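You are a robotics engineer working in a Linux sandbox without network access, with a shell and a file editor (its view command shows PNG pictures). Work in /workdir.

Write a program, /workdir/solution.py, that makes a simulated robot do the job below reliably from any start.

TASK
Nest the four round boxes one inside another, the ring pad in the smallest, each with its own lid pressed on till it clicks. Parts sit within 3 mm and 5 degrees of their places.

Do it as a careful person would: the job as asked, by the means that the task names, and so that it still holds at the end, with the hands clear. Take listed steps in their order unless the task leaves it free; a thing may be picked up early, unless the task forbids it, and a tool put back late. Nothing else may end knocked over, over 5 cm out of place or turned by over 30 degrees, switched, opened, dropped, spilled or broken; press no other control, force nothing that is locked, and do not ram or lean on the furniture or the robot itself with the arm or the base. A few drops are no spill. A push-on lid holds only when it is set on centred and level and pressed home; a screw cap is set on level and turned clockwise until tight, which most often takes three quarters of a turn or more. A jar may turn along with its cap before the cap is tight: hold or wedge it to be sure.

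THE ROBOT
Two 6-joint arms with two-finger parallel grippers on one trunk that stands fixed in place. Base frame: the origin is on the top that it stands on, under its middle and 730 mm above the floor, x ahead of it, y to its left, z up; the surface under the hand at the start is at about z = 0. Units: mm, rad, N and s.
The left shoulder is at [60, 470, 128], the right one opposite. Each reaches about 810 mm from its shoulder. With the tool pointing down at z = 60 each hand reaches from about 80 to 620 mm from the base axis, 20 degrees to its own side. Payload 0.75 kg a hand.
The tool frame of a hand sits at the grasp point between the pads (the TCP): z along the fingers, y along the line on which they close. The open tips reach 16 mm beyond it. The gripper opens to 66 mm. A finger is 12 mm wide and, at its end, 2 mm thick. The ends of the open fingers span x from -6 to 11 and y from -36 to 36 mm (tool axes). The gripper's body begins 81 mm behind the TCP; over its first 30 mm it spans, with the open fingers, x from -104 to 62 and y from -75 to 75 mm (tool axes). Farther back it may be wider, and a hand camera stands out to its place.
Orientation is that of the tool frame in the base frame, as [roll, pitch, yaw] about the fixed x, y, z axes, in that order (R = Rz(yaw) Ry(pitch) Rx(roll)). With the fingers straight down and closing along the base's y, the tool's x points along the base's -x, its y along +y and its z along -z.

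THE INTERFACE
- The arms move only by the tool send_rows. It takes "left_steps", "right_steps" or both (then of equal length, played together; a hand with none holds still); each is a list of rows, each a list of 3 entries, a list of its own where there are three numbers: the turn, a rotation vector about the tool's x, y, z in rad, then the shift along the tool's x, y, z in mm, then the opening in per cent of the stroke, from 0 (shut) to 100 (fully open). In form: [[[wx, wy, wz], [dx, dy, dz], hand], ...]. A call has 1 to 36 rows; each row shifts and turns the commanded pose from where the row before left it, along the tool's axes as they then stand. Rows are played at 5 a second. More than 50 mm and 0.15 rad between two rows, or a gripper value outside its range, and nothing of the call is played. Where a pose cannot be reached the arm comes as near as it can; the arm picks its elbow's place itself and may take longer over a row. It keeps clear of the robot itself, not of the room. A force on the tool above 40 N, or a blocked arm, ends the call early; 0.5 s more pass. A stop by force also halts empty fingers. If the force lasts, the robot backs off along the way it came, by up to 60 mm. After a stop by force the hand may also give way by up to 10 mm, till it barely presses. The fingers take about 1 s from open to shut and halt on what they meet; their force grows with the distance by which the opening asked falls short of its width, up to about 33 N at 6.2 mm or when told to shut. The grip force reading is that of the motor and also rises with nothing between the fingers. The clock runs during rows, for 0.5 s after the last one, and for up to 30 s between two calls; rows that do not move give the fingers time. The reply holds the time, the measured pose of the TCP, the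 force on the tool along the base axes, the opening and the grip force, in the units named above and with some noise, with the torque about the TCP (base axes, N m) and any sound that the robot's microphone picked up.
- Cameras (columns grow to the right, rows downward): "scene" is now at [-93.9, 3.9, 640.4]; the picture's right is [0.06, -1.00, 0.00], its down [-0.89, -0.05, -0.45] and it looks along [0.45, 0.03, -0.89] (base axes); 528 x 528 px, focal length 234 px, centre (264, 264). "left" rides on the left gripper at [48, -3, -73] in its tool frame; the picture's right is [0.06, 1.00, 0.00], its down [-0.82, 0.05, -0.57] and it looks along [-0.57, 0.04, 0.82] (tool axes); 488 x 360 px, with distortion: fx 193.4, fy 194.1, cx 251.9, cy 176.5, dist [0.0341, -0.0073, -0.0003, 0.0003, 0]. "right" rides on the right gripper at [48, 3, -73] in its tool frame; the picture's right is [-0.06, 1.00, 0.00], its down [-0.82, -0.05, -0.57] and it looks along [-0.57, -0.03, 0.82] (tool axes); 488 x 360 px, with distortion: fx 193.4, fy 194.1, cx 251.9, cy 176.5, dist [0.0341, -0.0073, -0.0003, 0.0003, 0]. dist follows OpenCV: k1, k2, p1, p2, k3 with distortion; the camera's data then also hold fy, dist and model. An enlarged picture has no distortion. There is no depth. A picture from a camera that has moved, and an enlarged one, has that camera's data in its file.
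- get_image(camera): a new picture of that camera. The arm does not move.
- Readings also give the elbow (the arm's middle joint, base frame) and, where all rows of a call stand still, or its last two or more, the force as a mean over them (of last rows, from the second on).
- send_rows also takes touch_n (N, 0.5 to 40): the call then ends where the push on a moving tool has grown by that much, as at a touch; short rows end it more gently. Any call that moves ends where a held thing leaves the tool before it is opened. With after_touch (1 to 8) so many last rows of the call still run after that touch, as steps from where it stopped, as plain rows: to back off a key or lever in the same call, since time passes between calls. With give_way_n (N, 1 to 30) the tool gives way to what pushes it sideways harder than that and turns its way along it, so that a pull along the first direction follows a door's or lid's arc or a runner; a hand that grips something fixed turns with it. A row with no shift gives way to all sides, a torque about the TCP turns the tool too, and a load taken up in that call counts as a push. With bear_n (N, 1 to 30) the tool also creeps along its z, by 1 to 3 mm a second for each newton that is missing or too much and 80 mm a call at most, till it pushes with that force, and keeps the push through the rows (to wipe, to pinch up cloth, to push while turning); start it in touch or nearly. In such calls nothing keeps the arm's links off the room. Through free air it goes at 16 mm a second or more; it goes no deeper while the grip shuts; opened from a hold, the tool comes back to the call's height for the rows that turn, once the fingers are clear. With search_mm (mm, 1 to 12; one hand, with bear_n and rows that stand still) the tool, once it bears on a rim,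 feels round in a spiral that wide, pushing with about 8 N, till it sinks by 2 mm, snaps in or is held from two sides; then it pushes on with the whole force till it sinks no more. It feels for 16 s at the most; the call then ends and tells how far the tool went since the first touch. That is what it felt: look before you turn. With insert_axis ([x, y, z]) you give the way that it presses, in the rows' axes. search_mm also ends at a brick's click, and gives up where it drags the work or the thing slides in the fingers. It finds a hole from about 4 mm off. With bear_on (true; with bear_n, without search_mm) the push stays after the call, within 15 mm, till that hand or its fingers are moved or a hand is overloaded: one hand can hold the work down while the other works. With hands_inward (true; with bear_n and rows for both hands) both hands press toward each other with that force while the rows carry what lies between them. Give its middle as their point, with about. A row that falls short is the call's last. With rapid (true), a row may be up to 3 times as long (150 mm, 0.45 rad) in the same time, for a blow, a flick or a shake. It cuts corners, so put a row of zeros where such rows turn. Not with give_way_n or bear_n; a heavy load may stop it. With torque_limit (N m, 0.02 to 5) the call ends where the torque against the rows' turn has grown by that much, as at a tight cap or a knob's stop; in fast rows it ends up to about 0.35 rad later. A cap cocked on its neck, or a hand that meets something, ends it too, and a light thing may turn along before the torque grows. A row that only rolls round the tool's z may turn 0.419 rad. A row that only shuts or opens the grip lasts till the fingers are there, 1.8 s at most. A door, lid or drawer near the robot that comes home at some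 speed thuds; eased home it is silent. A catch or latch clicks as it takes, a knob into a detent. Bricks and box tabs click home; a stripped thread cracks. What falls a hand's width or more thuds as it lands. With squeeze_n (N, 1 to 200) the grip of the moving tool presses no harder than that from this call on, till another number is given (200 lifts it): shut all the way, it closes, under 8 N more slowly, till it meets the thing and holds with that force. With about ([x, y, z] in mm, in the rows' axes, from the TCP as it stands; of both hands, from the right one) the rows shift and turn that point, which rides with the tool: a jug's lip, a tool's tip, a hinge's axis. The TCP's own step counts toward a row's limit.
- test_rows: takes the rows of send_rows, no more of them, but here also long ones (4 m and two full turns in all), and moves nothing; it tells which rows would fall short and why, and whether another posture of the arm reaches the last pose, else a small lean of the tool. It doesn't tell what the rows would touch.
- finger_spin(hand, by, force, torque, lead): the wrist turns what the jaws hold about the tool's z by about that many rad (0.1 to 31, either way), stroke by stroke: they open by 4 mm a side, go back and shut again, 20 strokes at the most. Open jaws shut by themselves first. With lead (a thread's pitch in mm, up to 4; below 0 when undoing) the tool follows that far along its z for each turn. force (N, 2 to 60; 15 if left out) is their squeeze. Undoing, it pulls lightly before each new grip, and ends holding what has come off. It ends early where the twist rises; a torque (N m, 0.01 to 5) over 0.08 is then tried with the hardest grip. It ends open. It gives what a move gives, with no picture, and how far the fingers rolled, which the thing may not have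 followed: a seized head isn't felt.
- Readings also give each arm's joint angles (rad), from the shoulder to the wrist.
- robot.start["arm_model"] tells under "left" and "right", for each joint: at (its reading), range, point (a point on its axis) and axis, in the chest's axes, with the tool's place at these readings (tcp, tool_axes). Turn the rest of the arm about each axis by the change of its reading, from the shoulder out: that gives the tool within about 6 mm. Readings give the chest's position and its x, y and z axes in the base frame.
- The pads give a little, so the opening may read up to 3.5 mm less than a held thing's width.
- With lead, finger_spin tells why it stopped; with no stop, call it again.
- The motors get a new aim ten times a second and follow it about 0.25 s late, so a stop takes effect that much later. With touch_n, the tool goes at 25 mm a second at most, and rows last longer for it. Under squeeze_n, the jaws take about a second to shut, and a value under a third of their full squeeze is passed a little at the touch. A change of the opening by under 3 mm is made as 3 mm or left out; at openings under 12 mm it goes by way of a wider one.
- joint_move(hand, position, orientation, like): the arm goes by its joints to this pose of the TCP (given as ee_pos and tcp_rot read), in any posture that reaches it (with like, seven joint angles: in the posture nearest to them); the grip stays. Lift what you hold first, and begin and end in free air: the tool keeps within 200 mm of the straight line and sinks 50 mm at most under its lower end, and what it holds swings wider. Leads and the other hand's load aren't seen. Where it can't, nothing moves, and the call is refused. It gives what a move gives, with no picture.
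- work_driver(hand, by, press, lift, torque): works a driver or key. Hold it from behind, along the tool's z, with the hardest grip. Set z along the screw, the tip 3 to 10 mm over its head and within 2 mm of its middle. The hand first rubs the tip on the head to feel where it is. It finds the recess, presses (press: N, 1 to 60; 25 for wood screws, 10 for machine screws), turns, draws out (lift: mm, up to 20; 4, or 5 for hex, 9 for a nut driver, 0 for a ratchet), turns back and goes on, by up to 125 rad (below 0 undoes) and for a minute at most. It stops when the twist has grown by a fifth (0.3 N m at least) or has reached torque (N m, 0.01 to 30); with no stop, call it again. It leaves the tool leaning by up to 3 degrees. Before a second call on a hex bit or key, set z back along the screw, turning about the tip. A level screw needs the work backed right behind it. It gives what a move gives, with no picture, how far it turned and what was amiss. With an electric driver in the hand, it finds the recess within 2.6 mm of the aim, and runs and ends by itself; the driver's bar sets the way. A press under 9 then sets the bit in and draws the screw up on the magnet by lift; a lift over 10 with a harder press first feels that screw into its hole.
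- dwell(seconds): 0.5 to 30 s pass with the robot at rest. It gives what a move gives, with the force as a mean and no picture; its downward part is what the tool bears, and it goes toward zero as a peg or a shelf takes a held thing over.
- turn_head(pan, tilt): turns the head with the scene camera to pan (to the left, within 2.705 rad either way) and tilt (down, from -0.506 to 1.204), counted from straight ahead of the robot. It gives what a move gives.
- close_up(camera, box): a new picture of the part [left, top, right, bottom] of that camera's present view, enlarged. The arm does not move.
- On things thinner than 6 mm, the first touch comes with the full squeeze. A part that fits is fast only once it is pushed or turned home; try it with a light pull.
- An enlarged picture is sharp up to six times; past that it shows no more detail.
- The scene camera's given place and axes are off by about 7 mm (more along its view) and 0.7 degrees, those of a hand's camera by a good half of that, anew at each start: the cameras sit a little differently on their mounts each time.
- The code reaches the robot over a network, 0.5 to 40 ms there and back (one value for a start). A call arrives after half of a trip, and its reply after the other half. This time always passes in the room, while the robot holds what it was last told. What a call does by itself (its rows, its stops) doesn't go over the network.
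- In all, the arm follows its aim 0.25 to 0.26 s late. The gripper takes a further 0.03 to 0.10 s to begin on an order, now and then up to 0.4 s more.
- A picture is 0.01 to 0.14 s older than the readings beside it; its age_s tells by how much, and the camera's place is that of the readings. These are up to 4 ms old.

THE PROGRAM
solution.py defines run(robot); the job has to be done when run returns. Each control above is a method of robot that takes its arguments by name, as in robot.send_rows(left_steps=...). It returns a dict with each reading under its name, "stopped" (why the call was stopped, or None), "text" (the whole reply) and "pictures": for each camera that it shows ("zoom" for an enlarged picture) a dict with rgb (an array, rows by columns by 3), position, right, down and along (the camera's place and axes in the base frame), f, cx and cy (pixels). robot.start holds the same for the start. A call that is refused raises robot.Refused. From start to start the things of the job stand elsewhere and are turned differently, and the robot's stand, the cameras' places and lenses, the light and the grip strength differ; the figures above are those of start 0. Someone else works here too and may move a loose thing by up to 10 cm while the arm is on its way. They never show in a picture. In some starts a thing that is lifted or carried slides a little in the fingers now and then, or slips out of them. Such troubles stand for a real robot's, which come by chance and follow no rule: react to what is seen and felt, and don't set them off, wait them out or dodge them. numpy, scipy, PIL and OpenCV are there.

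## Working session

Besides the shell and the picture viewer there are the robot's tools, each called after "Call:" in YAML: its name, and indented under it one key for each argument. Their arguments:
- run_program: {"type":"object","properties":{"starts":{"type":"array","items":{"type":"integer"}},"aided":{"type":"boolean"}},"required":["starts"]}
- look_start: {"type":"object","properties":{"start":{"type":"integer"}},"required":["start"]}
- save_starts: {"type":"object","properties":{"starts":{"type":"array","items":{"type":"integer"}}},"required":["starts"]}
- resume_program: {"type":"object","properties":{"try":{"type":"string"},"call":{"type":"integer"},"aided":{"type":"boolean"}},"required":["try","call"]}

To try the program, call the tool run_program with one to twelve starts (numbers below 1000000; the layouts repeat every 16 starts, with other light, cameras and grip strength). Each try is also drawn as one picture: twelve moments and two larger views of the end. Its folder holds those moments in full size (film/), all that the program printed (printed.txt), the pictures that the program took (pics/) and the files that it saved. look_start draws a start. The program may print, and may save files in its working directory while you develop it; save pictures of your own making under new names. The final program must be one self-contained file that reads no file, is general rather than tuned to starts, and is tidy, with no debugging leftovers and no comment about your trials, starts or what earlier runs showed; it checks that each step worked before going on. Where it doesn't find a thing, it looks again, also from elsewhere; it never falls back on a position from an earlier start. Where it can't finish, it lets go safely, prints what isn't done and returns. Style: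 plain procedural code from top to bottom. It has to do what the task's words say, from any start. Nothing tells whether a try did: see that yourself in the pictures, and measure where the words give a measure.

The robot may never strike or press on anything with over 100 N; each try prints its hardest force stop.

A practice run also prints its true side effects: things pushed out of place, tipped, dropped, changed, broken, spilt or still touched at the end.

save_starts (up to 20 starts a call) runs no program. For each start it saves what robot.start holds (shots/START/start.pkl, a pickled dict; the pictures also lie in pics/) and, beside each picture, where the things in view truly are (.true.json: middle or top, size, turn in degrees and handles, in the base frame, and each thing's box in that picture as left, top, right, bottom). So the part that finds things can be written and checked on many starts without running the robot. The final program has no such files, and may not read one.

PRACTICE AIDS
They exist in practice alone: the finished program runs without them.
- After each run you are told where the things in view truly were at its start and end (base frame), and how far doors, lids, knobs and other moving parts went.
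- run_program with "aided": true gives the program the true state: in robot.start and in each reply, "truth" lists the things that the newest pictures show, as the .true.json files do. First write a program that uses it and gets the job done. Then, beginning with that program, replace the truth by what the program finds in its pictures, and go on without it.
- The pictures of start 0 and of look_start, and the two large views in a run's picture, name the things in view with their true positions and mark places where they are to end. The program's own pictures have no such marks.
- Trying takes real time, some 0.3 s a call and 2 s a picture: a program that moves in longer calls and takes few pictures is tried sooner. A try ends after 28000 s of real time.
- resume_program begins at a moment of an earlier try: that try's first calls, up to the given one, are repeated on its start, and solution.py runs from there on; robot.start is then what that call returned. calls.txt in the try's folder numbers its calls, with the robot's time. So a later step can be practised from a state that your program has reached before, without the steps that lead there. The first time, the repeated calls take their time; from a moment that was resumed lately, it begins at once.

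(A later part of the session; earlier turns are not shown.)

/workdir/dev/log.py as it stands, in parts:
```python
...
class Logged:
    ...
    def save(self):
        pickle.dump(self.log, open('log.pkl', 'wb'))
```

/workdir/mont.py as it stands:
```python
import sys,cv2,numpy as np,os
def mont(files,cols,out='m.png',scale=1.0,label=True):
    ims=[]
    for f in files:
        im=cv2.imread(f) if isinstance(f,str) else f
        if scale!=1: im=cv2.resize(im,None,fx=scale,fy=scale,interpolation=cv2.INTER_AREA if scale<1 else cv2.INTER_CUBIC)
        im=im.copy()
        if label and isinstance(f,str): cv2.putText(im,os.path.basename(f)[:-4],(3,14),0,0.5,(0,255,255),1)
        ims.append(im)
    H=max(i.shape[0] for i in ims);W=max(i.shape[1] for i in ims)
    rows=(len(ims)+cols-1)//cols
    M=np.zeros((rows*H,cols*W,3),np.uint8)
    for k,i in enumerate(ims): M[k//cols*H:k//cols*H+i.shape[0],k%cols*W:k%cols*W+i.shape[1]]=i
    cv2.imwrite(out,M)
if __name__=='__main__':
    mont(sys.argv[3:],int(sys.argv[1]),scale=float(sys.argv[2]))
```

View /workdir/runs/061_start812007/film.png

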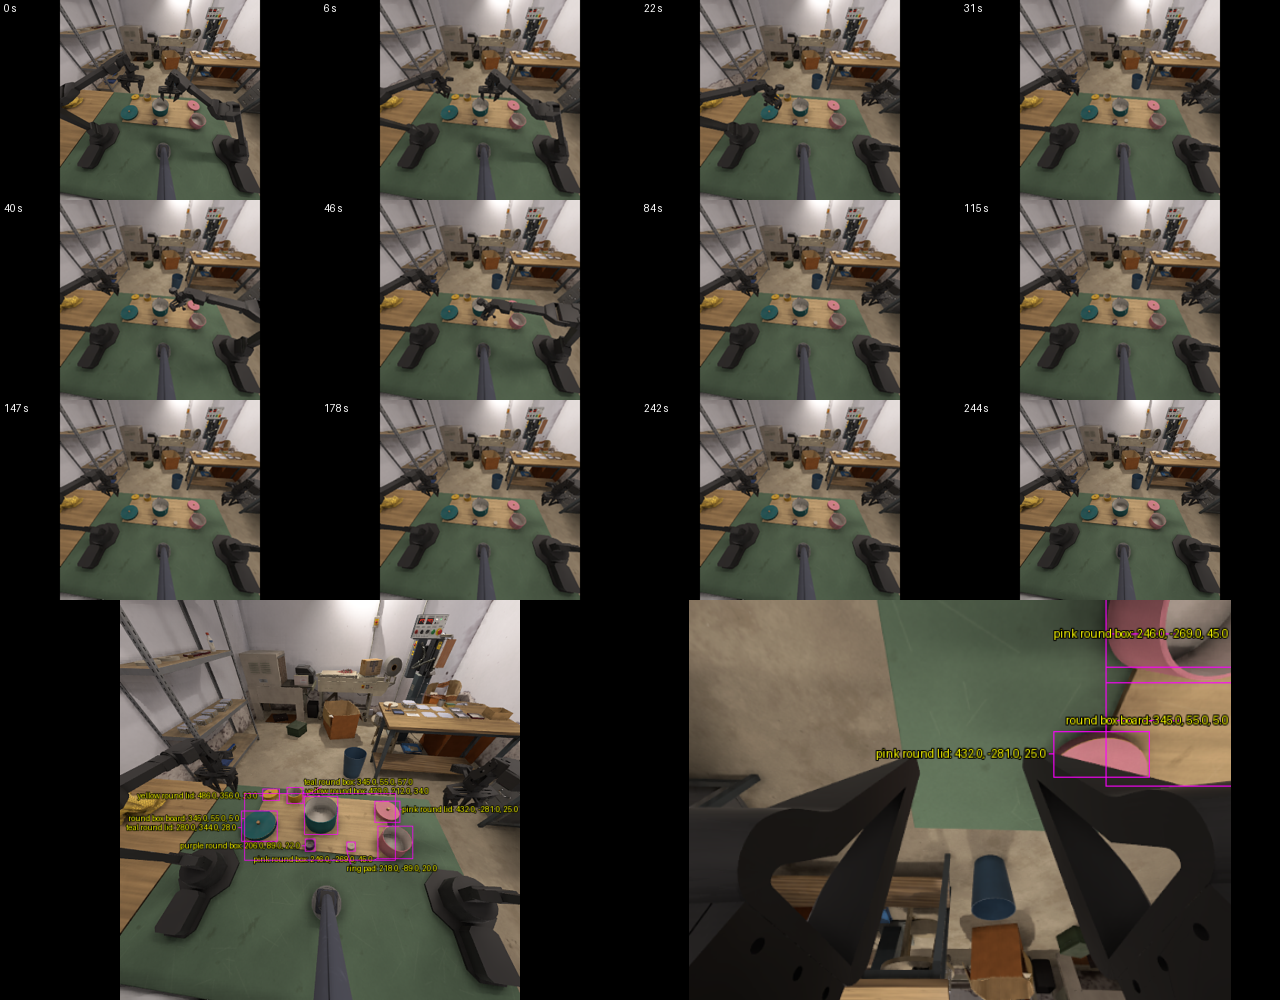

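```bash
cd /workdir && cat mk.sh tr.sh && cat src/dbg.py && ./mk.sh && md5sum solution.py && sed -n 330,717p src/p1.py
```

```text
#!/bin/bash
cd /workdir/src; cat p1.py p2.py p3.py p4.py dbg.py "$@" > ../solution.py; python3 -m py_compile ../solution.py && (python3 -m pyflakes ../solution.py 2>/dev/null | head)
#!/bin/bash
grep -v "fit scene f[67]" /workdir/runs/$1*/trace.txt | cut -c1-${2:-200}
import pickle, time
np.set_printoptions(precision=2, suppress=True, linewidth=200)
TRACE = []; MOVES = []; CLOCK = [0]; DRAW = [None]; ECHO = [False]
def trace(*a):
    s = '%5.0f ' % CLOCK[0] + ' '.join('%.3f' % x if isinstance(x, float) else str(x) for x in a); TRACE.append(s)
    if ECHO[0]: print(s)
def trace_fit(world, views, parts, found, step):
    trace('   fit', views[0].eye.name, 'f%.0f' % views[0].f[0], ' '.join('%s:%d/%d' % (p.name[:2] + p.name.split()[1][0], p.met, p.expected) for p in parts if p.expected))
    if DRAW[0]: DRAW[0](world, views, parts, found, step)
def trace_move(world, hand, start, goal, way, command, learn):
    MOVES.append((hand.name, start, goal, way, command, hand.q.copy(), hand.friction.lag.copy(), hand.load is not None, weight_levers(hand, hand.q), learn))
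    p, R = true_pose(hand, goal)[:2]
    trace('   move', hand.name[0], hand.p.round(1), 'short', (p - hand.p).round(1), ((goal - hand.q) * 1000).round(1), 'F', hand.force, 'st %.0f' % stretch(hand, p, R))
def logged(robot):
    log = []
    def add(name, kw, r):
        q = {k: v for k, v in r.items() if k != 'pictures'}
        q['pictures'] = {c: {k: v for k, v in p.items() if k != 'rgb'} for c, p in r.get('pictures', {}).items()}
        log.append(dict(call=name, kw=kw, r=q, line=len(TRACE)))
        CLOCK[0] = r.get('time', CLOCK[0])
        if name != 'start':
            extra = [l for l in r.get('text', '').splitlines() if not l.startswith(('time', 'left', 'right', 'chest', 'head'))]
            if (extra and not q['pictures']) or r.get('stopped'): trace('   TEXT', len(log) - 1, r.get('stopped'), extra)
    def wrap(name):
        def f(**kw):
            r = getattr(robot, name)(**kw); add(name, kw, r); return r
        return f
    add('start', {}, robot.start)
    out = Record(start=robot.start, Refused=robot.Refused, log=log)
    for name in ('send_rows', 'test_rows', 'get_image', 'close_up', 'joint_move', 'dwell', 'turn_head'): setattr(out, name, wrap(name))
    return out
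def checkpoint(world, name):
    robot = world.robot; world.robot = None; views = world.views; world.views = None
    start = {k: v for k, v in robot.start.items() if k != 'pictures'}
    start['pictures'] = {c: dict(p, rgb=p['rgb'].shape) for c, p in robot.start['pictures'].items()}
    pickle.dump((world, start), open('cp_%s.pkl' % name, 'wb')); world.robot = robot; world.views = views
    trace('CHECKPOINT', name, 'call', len(robot.log) - 1)
def save_logs(robot):
    pickle.dump(robot.log, open('log.pkl', 'wb')); pickle.dump(MOVES, open('moves.pkl', 'wb')); open('trace.txt', 'w').write('\n'.join(TRACE) + '\n')
d8f6d3138407c614aec5cbeabade92e0  solution.py
    return cv2.remap(image, pixels[..., 0], pixels[..., 1], cv2.INTER_LINEAR, borderMode=cv2.BORDER_REPLICATE)


def board_balance(picture):
    """Gains that give the board its usual colour: it has the commonest tint that wood takes in warm or cold light."""
    view = new_view(picture, given_eye(picture))
    pixels = project(view, np.mgrid[150:430:6.0, -300:300:6.0, BOARD:BOARD + 1].reshape(3, -1).T)
    pixels = pixels[np.all((pixels > 0) & (pixels < view.rgb.shape[1::-1]), axis=1)]
    rgb = sample(cv2.GaussianBlur(view.rgb, (0, 0), 1), pixels[None])[0] + 1
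    tints = np.log(rgb / WOOD / (rgb[:, 1:2] / WOOD[1]))[rgb[:, 1] > 0.5 * np.percentile(rgb[:, 1], 80)]
    alike = length(tints[::8, None] - tints) < 0.1
    votes = alike.sum(1) * ramp(np.abs(tints[::8] @ [0.55, 0, 0.83]), 0.4, 0.1)
    gain = np.exp(-np.median(tints[alike[votes.argmax()]], axis=0))
    return (gain / gain.mean()).astype(np.float32)


def finger_balance(rgb):
    """Gains that give the fingers in the lower corners their usual colour. Dark things exaggerate a colour cast."""
    gain = (FINGER / np.median([rgb[-90:, :50] + 0.1, rgb[-90:, -50:] + 0.1], axis=(0, 1, 2))) ** 0.72
    return (gain / gain.mean()).astype(np.float32)


def fill_hull(mask, pixels):
    corners = cv2.convexHull(np.round(pixels.clip(-5000, 5000) * 16).astype(np.int32))
    cv2.fillConvexPoly(mask, corners, 255, cv2.LINE_AA, 4)


def robot_mask(world, view):
    """Where the robot itself, or the picture's border, hides the scene."""
    mask = np.zeros(view.rgb.shape[:2], np.uint8)
    cube = np.array([(x, y, z) for x in (-1, 1) for y in (-1, 1) for z in (-1, 1)])
    for hand in world.hands:
        own = view.eye is hand.eye
        solids = [finger_points(hand.gap, side, 0.2, 70 if own else 84) @ hand.R.T + hand.p for side in (-1, 1)]
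        if not own:
            wrist, elbow = hand.joints[4], hand.joints[2]
            solids += [body_points() @ hand.R.T + hand.p, np.vstack([wrist + 25 * cube, elbow + 25 * cube]),
                       np.vstack([wrist + 30 * cube, hand.p - 130 * hand.R[:, 2] + 30 * cube])]
        for points in solids:
            if own or np.all((points - view.eye.p) @ view.eye.R[:, 2] > 10):
                fill_hull(mask, project(view, points))
    mask[[0, -1]] = mask[:, [0, -1]] = 255
    return cv2.dilate(mask, np.ones((9, 9))).astype(np.float32) / 255


def take(world, eye, points=None):
    """A new view from this eye, enlarged to the part of it that shows the points."""
    whole = new_view(world.robot.start['pictures'][eye.name], eye)
    size = np.array(whole.rgb.shape[1::-1])
    share = 1.0
    if points is not None:
        pixels = project(whole, points).clip(0, size)
        share = max(np.max((np.ptp(pixels, axis=0) + 6) / size), 1 / 6 if eye is world.eye else 0.4)
    if share > 0.7:
        picture = world.robot.get_image(camera=eye.name)['pictures'][eye.name]
    else:
        corner = np.clip((pixels.min(0) + pixels.max(0) - share * size) / 2, 0, (1 - share) * size)
        box = np.r_[corner, corner + share * size].round().astype(int).tolist()
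        picture = world.robot.close_up(camera=eye.name, box=box)['pictures']['zoom']
    view = new_view(picture, eye, world.gains[eye.name])
    view.hidden = robot_mask(world, view)
    return view


def around(part, margin):
    """Points that enclose a part."""
    ring = RING * (part.r + margin)
    return np.vstack([ring - margin / 2 * UP, ring + (part.h + margin / 2) * UP]) @ part.R.T + part.p


# ---------------------------------------------------------------- outlines

def outline(part, eye, count=120):
    """Visible edge points, their directions, steps towards the coloured side, and the sort of each edge."""
    axis = part.R[:, 2]
    angle = np.linspace(0, 2 * np.pi, count, endpoint=False)
    out = np.outer(np.cos(angle), part.R[:, 0]) + np.outer(np.sin(angle), part.R[:, 1])
    along = np.cross(axis, out)
    facing = np.sum(out * unit(eye.p - part.p - part.r * out), axis=1)
    top = part.p + part.h * axis
    back, front = facing < -0.02, facing > 0.05
    pieces = [(top + part.top * out[back], along[back], -out[back], 'rim' if part.inner else 'plain')]
    if not part.under:
        pieces.append((part.p + part.r * out[front], along[front], axis + 0 * out[front], 'plain'))
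    if part.kind == 'box':
        pieces += [(top + part.inner * out[half], along[half], out[half], sort)
                   for half, sort in ((~front, 'rim'), (front, 'plain'))]
    if part.kind == 'lid':
        pieces.append((top + part.top * out[front], along[front], -out[front], 'trim'))
    sight = eye.p - part.p
    sight = sight - axis * (sight @ axis)
    if length(sight) > 1.2 * part.r:
        heights = np.linspace(0.1, 0.9, max(3, int(part.h / part.r * count / 9)))[:, None] * part.h
        cos = part.r / length(sight)
        for side in (-1, 1):
            normal = cos * unit(sight) + side * np.sqrt(1 - cos * cos) * np.cross(axis, unit(sight))
            flank = part.p + part.r * normal + heights * axis
            pieces.append((flank, axis + 0 * flank, 0 * flank - normal, 'plain'))
    sort = np.concatenate([np.full(len(piece[0]), piece[3]) for piece in pieces])
    return [np.concatenate([piece[i] for piece in pieces]) for i in range(3)] + [sort]


def hidden_by(part, eye, points, knob_only=False, margin=1.0):
    """Which points lie behind the part, as seen from the eye."""
    start = (points - part.p) @ part.R
    step = (eye.p - part.p) @ part.R - start
    solids = [] if knob_only else [(part.r + margin, -part.under, part.h + margin)]
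    if part.kind == 'lid':
        solids.append((KNOB_R + margin, part.h, part.h + KNOB_H + margin))
    hidden = np.zeros(len(points), bool)
    climb = np.where(np.abs(step[:, 2]) < 1e-6, 1e-6, step[:, 2])
    for radius, low, high in solids:
        t0, t1 = np.sort(np.clip([(low - start[:, 2]) / climb, (high - start[:, 2]) / climb], 0, 1), axis=0)
        nearest = np.clip(-np.sum(start[:, :2] * step[:, :2], 1) / (length(step[:, :2]) ** 2 + 1e-9), t0, t1)
        least, first, last = [length(start[:, :2] + t[:, None] * step[:, :2]) for t in (nearest, t0, t1)]
        hit = (t1 > t0) & (least < radius)
        hidden |= hit & (np.maximum(first, last) > part.inner - margin) if part.kind == 'box' else hit
    return hidden


def find_edges(view, part, others, reach):
    """Look for the part's edges within reach (mm) of where they should be."""
    scale = view.f[0] / max((part.p + part.h * part.R[:, 2] - view.eye.p) @ view.eye.R[:, 2], 60)
    reach = round(float(np.clip(reach * scale, 2, 40)))
    points, along, inward, sort = outline(part, view.eye)
    pixels = project(view, points)
    keep = sample(view.hidden, pixels[None])[0] < 0.1
    for other in others:
        if keep.any():
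            keep &= ~hidden_by(other, view.eye, points, other is part)
    if not keep.any():
        return None
    points, along, inward, sort, pixels = points[keep], along[keep], inward[keep], sort[keep], pixels[keep]
    tangent = unit(project(view, points + 0.1 * along) - pixels)
    normal = tangent[:, ::-1] * [1, -1]
    normal *= -np.sign(np.sum(normal * (project(view, points + 0.1 * inward) - pixels), 1))[:, None]
    slope = np.stack([np.sum(normal * (project(view, points + 0.1 * e) - pixels), 1) for e in np.eye(3)], 1) / 0.1
    trim = round(max(3.5, 2.5 + 1.2 * scale) * 2)
    steps = np.arange(-2 * reach - 8, 2 * reach + trim + 2) / 2
    line = pixels[:, None] + steps[:, None] * normal[:, None]
    strips = [sample(view.rgb, line + k * tangent[:, None]) for k in (-1.5, 0, 1.5)]
    profile = sum(strips) / 3
    like = likeness(profile, part.colour)
    change = np.pad(length(profile[:, 2:] - profile[:, :-2]) / (profile[:, 1:-1].mean(2) + 30), ((0, 0), (1, 1)))
    inside = np.max([np.roll(like, k, 1) for k in (2, 3, 5)], axis=0)
    outside = np.minimum(np.roll(like, -3, 1), np.roll(like, -5, 1))
    if part.kind == 'pad':
        brightness = profile.mean(2) + 1
        outside *= ramp(np.roll(brightness, -4, 1) / np.roll(brightness, 4, 1), 0.5, 0.75)
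    shaded = np.maximum(like, ramp(profile.max(2), 50, 30))
    both_sides = np.minimum(np.roll(like, 6, 1), np.roll(shaded, -trim, 1))
    drop = np.where(sort[:, None] == 'trim', both_sides, inside - outside)
    strength = cv2.blur(change, (3, 1)) * (sample(view.hidden, line) < 0.5)
    best = (drop.clip(0) * strength * (np.abs(steps) <= reach) / (1 + (steps / reach) ** 2)).argmax(1)
    rows = np.arange(len(best))
    # The two edges of a rim that looks thin blur into one, so its middle is measured.
    width = (part.top - part.inner) * np.abs(np.sum(slope * inward, 1))
    thin = (sort == 'rim') & (width < 3.6)
    span = np.arange(-10, 5)
    window = rows[:, None], (best[:, None] + span).clip(0, len(steps) - 1)
    counts = span >= -4 - 2 * np.where(thin, width, 0)[:, None]
    weight = counts * change[window] ** np.where(thin, 1, 2)[:, None]
    offset = np.sum(weight * steps[window[1]], 1) / (weight.sum(1) + 1e-9) + thin * width / 2
    across = length(strips[0] - strips[2]) / 3 / (profile.mean(2) + 30)
    good = (drop[rows, best] > 0.35) & (strength[rows, best] > 0.03)
    good &= np.sum(counts * across[window], 1) < 0.55 * np.sum(counts * change[window], 1)
    faint = thin | (like[:, np.abs(steps) <= 3].min(1) > 0.5) & (part.kind != 'pad')
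    motion = np.hstack([slope, np.cross(points, slope)])[good] @ (part.twist - view.eye.twist)
    return Record(part=part, expected=np.sum(good | ~faint), motion=motion, offset=offset[good],
                  reach=np.full(good.sum(), reach), tolerance=max(1.0, 0.35 * scale),
                  view=view, pixels=pixels[good], normal=normal[good],  # trace(
                  noise=np.hypot(1.0 + thin[good], 0.7 * length(slope[good])))


def fit(world, views, parts, reaches):
    """Update the filter till the parts' outlines meet the edges. Notes for each part how many of them do."""
    prior, stiffness = world.state.copy(), np.linalg.inv(world.cov)
    for reach in reaches:
        found = [find_edges(view, part, known_parts(world), reach) for view in views for part in parts]
        found = [edges for edges in found if edges is not None]
        motion = np.vstack([np.zeros((0, len(prior)))] + [edges.motion for edges in found])
        offset, noise, widest = [np.concatenate([[]] + [getattr(edges, key) for edges in found])
                                 for key in ('offset', 'noise', 'reach')]
        step = np.zeros(len(prior))
        for share in np.geomspace(1, 0.15, 6):
            scale = np.maximum(share * widest, 0.5 * noise)
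            weight = 1 / (noise * (1 + ((offset - motion @ step) / scale) ** 2)) ** 2
            information = motion.T @ (motion * weight[:, None]) + stiffness
            step = np.linalg.solve(information, motion.T @ (weight * offset) - stiffness @ (world.state - prior))
        world.state = world.state + step
        refresh(world)
    cov = np.linalg.inv(information)
    world.cov = (cov + cov.T) / 2
    for part in parts:
        own = [edges for edges in found if edges.part is part]
        part.expected = sum(edges.expected for edges in own)
        part.met = sum(np.sum(np.abs(edges.offset - edges.motion @ step) < edges.tolerance) for edges in own)
    trace_fit(world, views, parts, found, step)


# ---------------------------------------------------------------- finding things

def find_board(views):
    """The middle of the board: the place within reach where its outline holds wood and best parts it from the rest."""
    grid = np.mgrid[0:660:2.0, -500:500:2.0, BOARD:BOARD + 1][..., 0].transpose(1, 2, 0)
    wood = np.max([sample(likeness(view.rgb, 'wood') * (1 - view.hidden), project(view, grid)) for view in views], 0)
    less, even, more = [cv2.boxFilter(wood, -1, (BOARD_SIZE[::-1] // 2 + band).tolist(), normalize=False,
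                                      borderType=cv2.BORDER_CONSTANT) for band in (-12, 0, 12)]
    return grid.reshape(-1, 3)[((2.1 * even - less - more) * (length(grid) < 450)).argmax()]


def template(part, towards):
    """For feet seen from these directions: points that have the part's colour, and points that have not."""
    def ring(radius, height, half_angle, count, side=1):
        angle = np.linspace(-half_angle, half_angle, count)
        return np.c_[side * radius * np.cos(angle), radius * np.sin(angle), np.full(count, height)]
    plain = [ring(part.r + 5, 0, 1.3, 8), ring(part.r + 5, part.h, 1.3, 8, -1)]
    if part.kind == 'box':
        coloured = [ring(part.r, share * part.h, 1.2, 7) for share in (0.2, 0.5, 0.8)]
        coloured.append(ring(part.r - 1.5, part.h, 1.4, 5, -1))
        plain += [ring(0.7 * part.r, part.h, 2.8, 9), ring(0.3 * part.r, part.h, 2.4, 4)]
    else:
        coloured = [ring(0.85 * part.r, part.h, 2.9, 14), ring(0.55 * part.r, part.h, 2.0, 6),
                    ring(part.r, part.h / 2, 1.2, 5)]
    axes = np.stack([towards, np.cross(UP, towards), UP + 0 * towards], 1)
    return np.vstack(coloured) @ axes, np.vstack(plain) @ axes


def colour_layers(world, view, part):
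    """For each pixel: how much it looks like the part, and how much it tells. What others cover tells nothing."""
    like, clear = likeness(view.rgb, part.colour), 1 - view.hidden
    for other in known_parts(world):
        if other is not part and np.all((around(other, 1) - view.eye.p) @ view.eye.R[:, 2] > 10):
            covered = np.zeros(like.shape, np.uint8)
            fill_hull(covered, project(view, around(other, 1)))
            told_apart = other.colour != part.colour and part.kind != 'pad'
            clear = np.minimum(clear, np.where(covered > 0, like * told_apart, 1))
    return np.dstack([like * clear, clear]).astype(np.float32)


def rate_places(view, layers, part, feet):
    """How much the view looks as if the part stood at each of these places."""
    patches = cv2.dilate((layers[..., 0] > 0.5).astype(np.uint8), np.ones((25, 25)))
    pixels = project(view, feet + part.h / 2 * UP)
    near = (sample(patches, pixels[:, None])[:, 0] > 0) | (part.kind == 'box')
    rating = np.zeros(len(feet))
    if near.any():
        for points, sign in zip(template(part, unit(level(view.eye.p - feet[near]))), (1, -1)):
            seen = sample(layers, project(view, feet[near, None] + points))
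            rating[near] += sign * seen[..., 0].sum(1) / (seen[..., 1].sum(1) + 2)
    if part.kind == 'box':
        # A box that leans towards the camera shows nothing but its rim.
        for left, top, width, height, _ in cv2.connectedComponentsWithStats(patches)[2][1:]:
            off = length(pixels - [left + width / 2, top + height / 2])
            if min(width, height) > 45 and off.min() < 10:
                rating[off.argmin()] = max(rating[off.argmin()], 0.55)
    return rating


def candidates(world, views, part):
    """The likeliest places of a part: on the table, or in a box that has room for it."""
    feet = np.mgrid[40:660:5.0, -520:520:5.0, BOARD:BOARD + 1].reshape(3, -1).T
    others = [other for other in known_parts(world) if other is not part]
    for other in others:
        inside = apart(feet, other.p) < other.inner - part.r
        feet[inside, 2] = floor_of(other)[2]
        feet = feet[inside | (apart(feet, other.p) > other.r + part.r - 12)]
    for stand, radius in [(0 * UP, POST_R + 20)] + [(hand.shoulder, 80) for hand in world.hands]:
        feet = feet[apart(feet, stand) > radius + part.r]
    rating = np.max([rate_places(view, colour_layers(world, view, part), part, feet) for view in views], axis=0)
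    for place in part.not_at:
        rating[apart(feet, place) < 0.6 * part.r] *= 0.6
    places = []
    while len(places) < 6 and rating.max() > 0.2:
        places.append(feet[rating.argmax()])
        trace('    cand', part.name, places[-1], rating.max())
        rating[apart(feet, places[-1]) < 0.6 * part.r] = 0
    return places + [floor_of(box) for box in others if part.kind != 'pad' and box.inner > part.r
                     and not any(is_inside(other, box) for other in others)]


def is_seen(part):
    return part.met >= max(25, 0.45 * part.expected)


def is_missed(part):
    return part.expected >= 40 and part.met < 0.35 * part.expected


def new_way(foot, tilt, doubt, favour=1.0, height_doubt=2.5, overhangs=(-np.inf, np.inf)):
    """A guess at how a part rests, with the doubt about its tilt and the least and most overhang that suits it."""
    return Record(foot=foot, R=turn(tilt), doubt=[40, 40, height_doubt, doubt, doubt, 0.001], favour=favour,
                  overhangs=overhangs)


def ways_to_rest(world, part, place):
    """How a part may rest near a place: about level, leaning over the board's edge, or beside the board."""
    most = 0 if place[2] == BOARD else np.inf
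    ways = [new_way(place, 0 * UP, doubt, favour, overhangs=(-np.inf, most))
            for doubt, favour in ((0.004, 1.1), (0.12, 1.0))]
    beyond, outwards = overhang(world, place)
    if place[2] == BOARD and beyond > -15:
        tilt = 0.8 * BOARD / part.r * np.cross(UP, outwards)
        ways += [new_way(place - 0.2 * BOARD * UP, tilt, 0.06, 1.05, overhangs=(0, part.r)),
                 new_way(level(place), 0 * UP, 0.004, 1.1, overhangs=(part.r, np.inf))]
    return ways


def ways_to_land(views, lid):
    """How a fallen lid may lie: at any tilt, with its top where all the views show its colour."""
    spots = level(lid.p) + np.mgrid[-150:151:8.0, -150:151:8.0, 16:140:8.0].reshape(3, -1).T
    share = np.min([sample(likeness(view.rgb, lid.colour), project(view, spots[:, None] + 0.55 * lid.r * RING)).mean(1)
                    for view in views], axis=0)
    if share.max() < 0.55:
        return []
    top = spots[share >= 0.9 * share.max()].mean(0)
    trace('    cand fallen', lid.name, top, share.max(), np.sum(share >= 0.9 * share.max()))
    return [new_way(top - (lid.h + lid.under) * turn(tilt)[:, 2], tilt, 0.3, height_doubt=20)
            for tilt in (0 * UP, *(0.45 * RING[::2]), *(0.9 * RING))]


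def search(world, views, part, guesses):
    """Find a part anew, and tell whether that worked. Each guess is a list of ways, the likeliest guess first."""
    saved, best = (world.state.copy(), world.cov.copy(), part.holder, part.base, part.known), None
    for ways in guesses:
        for way in ways:
            world.state, world.cov, part.known = saved[0].copy(), saved[1].copy(), True
            put(world, part, way.foot + part.under * way.R[:, 2], way.R, way.doubt)
            fit(world, views, [part], (20, 15, 10, 7, 4, 2, 1, 0))
            beyond, (least, most) = overhang(world, part.p)[0], way.overhangs
            score = way.favour * part.met * (1 - 0.3 * ramp(max(least - beyond, beyond - most), 2, 8))
            trace('    way', part.name, part.p, (part.R[:2, 2] * 1000).round(), '%d/%d' % (part.met, part.expected), 'beyond', beyond, 'score', score)
            if is_seen(part) and (best is None or score > best[0]):
                best = score, part.met, part.expected, world.state, world.cov, part.base
        if best is not None and best[1] > 0.7 * best[2] > 30:
            break
    if best is None:
        world.state, world.cov, part.holder, part.base, part.known = saved
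    else:
        _, part.met, part.expected, world.state, world.cov, part.base = best
    refresh(world)
    return best is not None


def observe(world, views, reach=4):
    """Update everything from the views. Gives the parts that are not where they were thought to be."""
    reaches = [*np.geomspace(reach, 0.8, int(reach ** 0.5) + 2), 0]
    parts = known_parts(world)
    for part in parts:
        world.cov[part.slot, part.slot] += np.diag(np.square([0.05] * 3 + [0.0005] * 3))
    state, cov = world.state.copy(), world.cov.copy()
    fit(world, views, parts, reaches)
    missed = [part for part in parts if is_missed(part)]
    if missed:
        world.state, world.cov = state, cov
        refresh(world)
        fit(world, views, [part for part in parts if part.name not in names(missed)], reaches)
    for part in filter(is_seen, parts):
        stands_flat(world, part)
    return missed


def forget(world, part):
    """Mark a part and what stands in it as to be found anew."""
    part.not_at = part.not_at[-1:] + [part.p]
    for other in with_contents(world, part):
        other.known = other.placed = False


def search_all(world, views):
    for part in world.parts.values():
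        places = [] if part.known else candidates(world, views, part)
        if places and search(world, views, part, [ways_to_rest(world, part, place) for place in places]):
            stands_flat(world, part)
            world.board = find_board(world.views)


def survey(world):
    """Check the whole table with the scene camera, and search for what has moved or is not yet found."""
    world.views = [take(world, world.eye, np.array([(x, side * y, 0) for x in (80, 560) for y in (-15, 440)]))
                   for side in (1, -1)]
    world.board = find_board(world.views)
    trace('   board', world.board)
    for part in observe(world, world.views):
        if part.holder is None and container_of(world, part) is None:
            trace('MISSED', part.name, part.met, part.expected)
            forget(world, part)
    search_all(world, world.views)
```

Call:
run_program:
  starts: [812007]
  aided: true

```text
start 812007: the program ran to its end; ended at 578 s after 357 calls; force stops 0; side effects: none; picture: runs/062_start812007/film.png
truly, at the start (base frame, mm): pink round box middle [246.0, -269.0, 45.0], turned -157.0 degrees; yellow round box middle [479.0, 212.0, 34.0], turned -131.0 degrees; purple round box middle [206.0, 89.0, 22.0], turned 124.0 degrees; ring pad middle [230.0, -9.0, 20.0], turned 103.0 degrees; teal round lid middle [280.0, 344.0, 28.0], turned -42.0 degrees; pink round lid middle [432.0, -281.0, 25.0], turned 139.0 degrees; yellow round lid middle [486.0, 356.0, 23.0], turned -148.0 degrees; purple round lid middle [480.0, 79.0, 23.0], turned 104.0 degrees; teal round box middle [345.0, 55.0, 57.0], turned -90.0 degrees; round box board middle [345.0, 55.0, 5.0], turned 90.0 degrees
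truly, at the end (base frame, mm): teal round lid middle [345.0, 54.0, 103.0], turned -68.0 degrees; teal round box middle [345.0, 54.0, 57.0], turned -92.0 degrees; round box board middle [345.0, 55.0, 5.0], turned 90.0 degrees
```

```bash
cd /workdir && ./tr.sh 062_start812007 220 | grep -v "   move\|    way\|    cand" | head -90; cat runs/062_start812007/printed.txt; ls runs/061_start812007/pics | head -50
```

```text
    3 tips left 0.171 -0.020 [ 1.27 -1.49 -4.64]
    6 tips left 0.006 -0.017 [-1.46  0.16  2.27]
   10 tips right 0.006 0.008 [ 1.08 -1.23 -5.03]
   13    board [348.  58.   9.]
   13    dz pink box 2.135 0.001
   13    dz purple box 1.769 0.001
   13    dz teal lid -1.472 0.002
   13    dz pink lid -2.290 0.138
   22    fit left f193 teb:63/80 yeb:101/107 pub:171/197 tel:75/115 pul:76/114 grp:8/14
   26    fit left f193 teb:89/92 pib:101/143 yeb:101/102 pub:183/194 pil:131/170 pul:43/59 grp:89/114
   26    dz pink lid -2.389 0.134
   36    fit right f193 teb:75/83 yeb:27/41 pub:95/140 tel:153/177 pil:0/27 yel:97/134 grp:122/144
   36    dz yellow lid -0.929 0.183
   41    fit right f193 teb:90/93 yeb:24/45 pub:152/184 pil:71/85 yel:67/73 grp:137/142
   41    dz pink lid -1.939 0.134
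   41    dz yellow lid -1.472 0.180
   41    board [344.  60.   9.]
   41    dz pink lid -2.029 0.135
   41    dz yellow lid -1.507 0.181
   41 STEP the ring pad in the purple box 0
   41 CHECKPOINT insert_pad_grey_0 call 23
   41 PICK grey pad right lean 0.175 side 0 bearings 0.954 1.315 cost 2.193
   45    fit right f488 teb:24/24 pub:18/18 grp:136/140
   45    dz grey pad -0.665 0.016
   45    grey pad 136/140 [231.56  -8.64   8.98] axis [-0. -0.]
   48    fit right f486 teb:13/13 grp:136/142
   48    grey pad 136/142 [231.65  -8.49   8.99] axis [-0. -0.]
   52 gap 33.300 of 35.300
   55    fit right f488 teb:76/76 pub:263/264 grp:98/100
   55    grey pad 98/100 [231.88  -8.43  39.11] axis [-3. -6.] held [ 0.84 -0.08 10.87] [-161.   -1.]
   62    fit right f460 teb:18/21 pub:165/167 grp:87/100
   62    grey pad 87/100 [206.05  90.32  69.9 ] axis [2. 2.] held [ 0.93 -0.04 11.08] [-161.   -1.]
   62    purple box 165/167 [206.82  88.74   9.01] axis [0. 0.]
   64    fit right f465 teb:12/12 pub:152/155 grp:89/101
   64    grey pad 89/101 [207.    90.08  52.15] axis [-5. -6.] held [ 0.95 -0.04 10.99] [-163.   -1.]
   64    purple box 152/155 [206.82  88.59   9.01] axis [0. 0.]
   67    fit right f486 teb:5/5 pub:132/134 grp:101/101
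   67    grey pad 101/101 [207.18  88.05  37.39] axis [0. 2.] held [ 1.01 -0.05 10.97] [-166.   -1.]
   67    purple box 132/134 [206.87  88.64   9.01] axis [0. 0.]
   70 pad [ 0.03  0.2  -9.48] 8.615
   74    fit right f488 teb:15/17 pub:258/262
   74    purple box 258/262 [206.49  88.93   9.  ] axis [0. 0.]
   89 RESULT pad felt at [ 0.79  1.73 22.14]
   89    board [346.  58.   9.]
   89    dz pink lid -1.918 0.135
   89    dz yellow lid -1.210 0.182
   89 STEP the lid on the purple box 0
   89 CHECKPOINT close_box_purple_0 call 53
   89 PICK purple lid left lean 0.262 side 0 bearings -1.794 -1.204 cost 2.764
  103    fit left f488 teb:17/17 pul:152/169
  103    purple lid 152/169 [480.88  81.38   9.  ] axis [-0. -0.]
  106    fit left f488 teb:7/7 pul:116/169
  106    purple lid 116/169 [480.84  81.28   9.  ] axis [ 0. -0.]
  110 gap 14.400 of 16.000
  113    fit left f439 teb:220/221 yeb:255/260 pul:149/189
  113    purple lid 149/189 [480.8   82.56  41.19] axis [-11. -47.] held [ 5.81  0.06 16.29] [-307.    0.]
  120    fit left f404 teb:74/75 pub:146/179 pul:82/117
  120    purple lid 82/117 [203.5   86.88  67.5 ] axis [-2.  6.] held [ 6.62  0.04 17.53] [-303.    1.]
  120    purple box 146/179 [205.95  89.34   9.  ] axis [ 0. -0.]
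  123    fit left f437 teb:70/70 pub:82/89 pul:73/97
  123    purple lid 73/97 [205.45  89.35  49.28] axis [2. 1.] held [ 6.5   0.02 18.27] [-304.    2.]
  123    purple box 82/89 [206.06  89.77   9.  ] axis [ 0. -0.]
  125    fit left f467 teb:64/65 pub:48/48 pul:76/96
  125    purple lid 76/96 [206.49  89.54  38.07] axis [-1. -1.] held [ 6.49 -0.01 18.58] [-305.    2.]
  125    purple box 48/48 [206.11  89.8    9.  ] axis [ 0. -0.]
  128 lid [-0.49  0.24 -7.7 ]
  130 lid [-0.24 -0.79 -9.71]
  131 press 3.000 [206.6   88.46  44.75] [ 2.5 -3.   7.5] False
  132 press 5.500 [206.52  88.57  44.45] [ 2.1 -3.8  7.9] False
  134 press 8.000 [205.68  88.65  44.11] [ 2.6 -6.6  7.9] False
  135    TEXT 78 None ['heard: snap']
  135 press 10.500 [205.5   89.73  43.54] [-0.8 -0.4  7.5] True
  140    fit left f488 teb:69/69 pul:134/151
  140    dz purple lid -0.686 0.006
  140    purple lid 134/151 [205.08  89.71  24.02] axis [ 0. -0.]
  140 CLOSED purple lid [-1.03 -0.09 -0.03] 0.000
  140    board [346.  80.   9.]
  140    dz pink lid -1.699 0.135
  140    dz yellow lid -1.172 0.182
  140 STEP the pink box in the teal one 0
  140 CHECKPOINT nest_open_box_pink_0 call 85
  140 ASIDE pink box [220. -40.   9.] 3.639
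  140 PICK pink box right lean 0.000 side -1 bearings 0.812 1.215 cost 3.639
  171    fit right f354 pib:167/174 pil:14/14
  171    dz pink box -0.893 0.003
  171    pink box 167/174 [ 249.07 -270.99    8.97] axis [-0.  0.]
  174    fit right f324 pib:114/147 pil:15/15
  174    pink box 114/147 [ 249.18 -270.84    8.99] axis [-0.  0.]
  178 gap 1.400 of 2.750
  180    fit right f193 teb:0/71 pib:264/266 yeb:0/39 tel:3/3 pil:107/120
000_left.json
000_left.png
000_right.json
000_right.png
000_scene.json
000_scene.png
003_zoom.json
003_zoom.png
007_zoom.json
007_zoom.png
010_zoom.json
010_zoom.png
013_zoom.json
013_zoom.png
014_zoom.json
014_zoom.png
017_left.json
017_left.png
019_left.json
019_left.png
023_right.json
023_right.png
026_right.json
026_right.png
027_zoom.json
027_zoom.png
028_zoom.json
028_zoom.png
030_zoom.json
030_zoom.png
031_right.json
031_right.png
037_zoom.json
037_zoom.png
038_zoom.json
038_zoom.png
042_zoom.json
042_zoom.png
043_zoom.json
043_zoom.png
047_zoom.json
047_zoom.png
048_zoom.json
048_zoom.png
052_zoom.json
052_zoom.png
053_zoom.json
053_zoom.png
057_zoom.json
057_zoom.png
```

```bash
cd /workdir && cat dev/off.py dev/replay.py; cat runs/061_start812007/pics/031_right.json; echo; cat runs/061_start812007/pics/030_zoom.json; echo; ls runs/062_start812007 runs/062_start812007/pics | head -70; sed -n 20,32p runs/062_start812007/calls.txt
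```

```text
"""offline helpers: load the program and feed it logged pictures"""
import sys,types,glob,os,pickle,json,cv2,numpy as np
sys.path.insert(0,'/workdir');sys.path.insert(0,'/workdir/dev')
from mont import mont
from util import loadlog,pic,tname
def load(parts=('p1','p2','p3','p4','dbg')):
    S=types.ModuleType('S');src=''.join(open('/workdir/src/%s.py'%p).read() for p in parts if os.path.exists('/workdir/src/%s.py'%p))
    open('/tmp/S.py','w').write(src);exec(compile(src,'/tmp/S.py','exec'),S.__dict__);return S
def start_of(d,L):
    st=dict(L[0]['r']);st['pictures']={c:pic(d,0,c) for c in ('scene','left','right')};return st
def overlay(S,world,view,found=(),step=None,k=1.5):
    im=np.clip(view.rgb,0,255);im=im*(1-.35*view.hidden[...,None])+view.hidden[...,None]*[40,0,0]
    im=cv2.resize(im.astype(np.uint8)[:,:,::-1],None,fx=k,fy=k,interpolation=cv2.INTER_CUBIC)
    for p in S.known_parts(world):
        for x in S.project(view,S.outline(p,view.eye)[0]):
            if abs(x).max()<3000: cv2.circle(im,tuple(np.round((x+.5)*k-.5).astype(int)),0,(255,255,255),-1)
    for e in found:
        if e.view is view:
            for x,n,o,r in zip(e.pixels,e.normal,e.offset,e.offset-e.motion@step):
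                cv2.circle(im,tuple(np.round((x+n*o+.5)*k-.5).astype(int)),1,(0,255,0) if abs(r)<.9 else (0,0,255),-1)
    return im
"""replay.py RUN t0 t1 [own] : rerun a try's program on its logged replies and draw the fits between two times"""
from off import *
d=glob.glob('/workdir/runs/'+sys.argv[1]+'*')[0];t0,t1=float(sys.argv[2]),float(sys.argv[3])
src=open('/workdir/solution.py' if 'own' in sys.argv else d+'/solution.py').read()
S=types.ModuleType('S');open('/tmp/S.py','w').write(src);exec(compile(src,'/tmp/S.py','exec'),S.__dict__)
L=loadlog(d);k=[0]
class Done(BaseException): pass
def call(name):
    def f(**kw):
        k[0]+=1
        if k[0]>=len(L) or L[k[0]]['r'].get('time',0)>t1+.5: raise Done
        e=L[k[0]];assert e['call']==name,(k[0],name,e['call'])
        r=dict(e['r']);r['pictures']={c:pic(d,k[0],c) for c in e['r']['pictures']} if name in('get_image','close_up') else {}
        return r
    return f
robot=types.SimpleNamespace(start=start_of(d,L),Refused=KeyError,**{n:call(n) for n in ('send_rows','test_rows','get_image','close_up','joint_move','dwell','turn_head')})
ims=[]
def draw(world,views,parts,found,step):
    if S.CLOCK[0]>=t0-.5:
        for v in views:
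            im=overlay(S,world,v,found,step,k=1.3 if v.eye.name!='scene' else .9);cv2.putText(im,'%.0f'%S.CLOCK[0],(5,20),0,.6,(0,255,255),2)
            c=np.zeros((476,636,3),np.uint8);c[:im.shape[0],:im.shape[1]]=im[:476,:636];ims.append(c)
S.DRAW[0]=draw;S.save_logs=lambda r:None;S.checkpoint=lambda w,n:None
os.chdir('/tmp')
try: S.run(robot)
except Done: pass
except AssertionError as e: print("diverged",e)
print('\n'.join(l[:200] for l in S.TRACE if float(l[:5])>=t0-.5 and 'move' not in l))
ims=ims[:6]
while len(ims)%2: ims.append(ims[0]*0)
cv2.imwrite('/tmp/m.png',np.vstack([np.hstack(ims[i:i+2]) for i in range(0,len(ims),2)]))
{"position": [201.1, -59.6, 162.9], "right": [-0.7628, 0.6467, 0.0023], "down": [0.472, 0.5543, 0.6856], "along": [0.442, 0.524, -0.728], "f": 193.4, "cx": 251.9, "cy": 176.5, "fy": 194.1, "dist": [0.0341, -0.0073, -0.0003, 0.0003, 0], "model": "radial", "age_s": 0.016}
{"position": [201.1, -59.6, 162.9], "right": [-0.7628, 0.6467, 0.0023], "down": [0.472, 0.5542, 0.6857], "along": [0.442, 0.5241, -0.7279], "f": 488.0, "cx": 242.5, "cy": 390.7, "age_s": 0.026}
runs/062_start812007:
calls.txt
cp_centre_closed_box_pink_0.pkl
cp_centre_closed_box_purple_0.pkl
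cp_centre_closed_box_yellow_0.pkl
cp_close_box_pink_0.pkl
cp_close_box_purple_0.pkl
cp_close_box_teal_0.pkl
cp_close_box_yellow_0.pkl
cp_insert_pad_grey_0.pkl
cp_nest_open_box_pink_0.pkl
cp_nest_open_box_yellow_0.pkl
cp_nest_open_box_yellow_1.pkl
film
film.png
log.pkl
moves.pkl
pics
printed.txt
solution.py
trace.txt

runs/062_start812007/pics:
000_left.json
000_left.png
000_right.json
000_right.png
000_scene.json
000_scene.png
003_zoom.json
003_zoom.png
007_zoom.json
007_zoom.png
010_zoom.json
010_zoom.png
013_zoom.json
013_zoom.png
014_zoom.json
014_zoom.png
017_left.json
017_left.png
019_left.json
019_left.png
023_right.json
023_right.png
026_right.json
026_right.png
027_zoom.json
027_zoom.png
028_zoom.json
028_zoom.png
030_zoom.json
030_zoom.png
033_zoom.json
033_zoom.png
038_zoom.json
038_zoom.png
039_zoom.json
039_zoom.png
042_zoom.json
042_zoom.png
043_zoom.json
043_zoom.png
045_zoom.json
045_zoom.png
046_zoom.json
046_zoom.png
048_zoom.json
048_zoom.png
049_zoom.json
20 40.6 s send_rows
21 40.6 s get_image
22 40.9 s close_up
23 40.9 s close_up
24 44.8 s send_rows
25 44.8 s close_up
26 47.7 s send_rows
27 47.7 s close_up
28 50.2 s send_rows
29 52.5 s send_rows
30 55.0 s send_rows
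31 55.1 s close_up
32 55.1 s close_up
```

```bash
cd /workdir && python3 -c "
from PIL import Image
d='runs/061_start812007/pics/'
ims=[Image.open(d+n).convert('RGB') for n in ('030_zoom.png','031_right.png','037_zoom.png','038_zoom.png')]
W=Image.new('RGB',(1056,900))
W.paste(ims[0],(0,0));W.paste(ims[1],(500,0));W.paste(ims[2],(0,365));W.paste(ims[3],(528,365));W.save('/tmp/m.png')"
```

```text
(no output)
```

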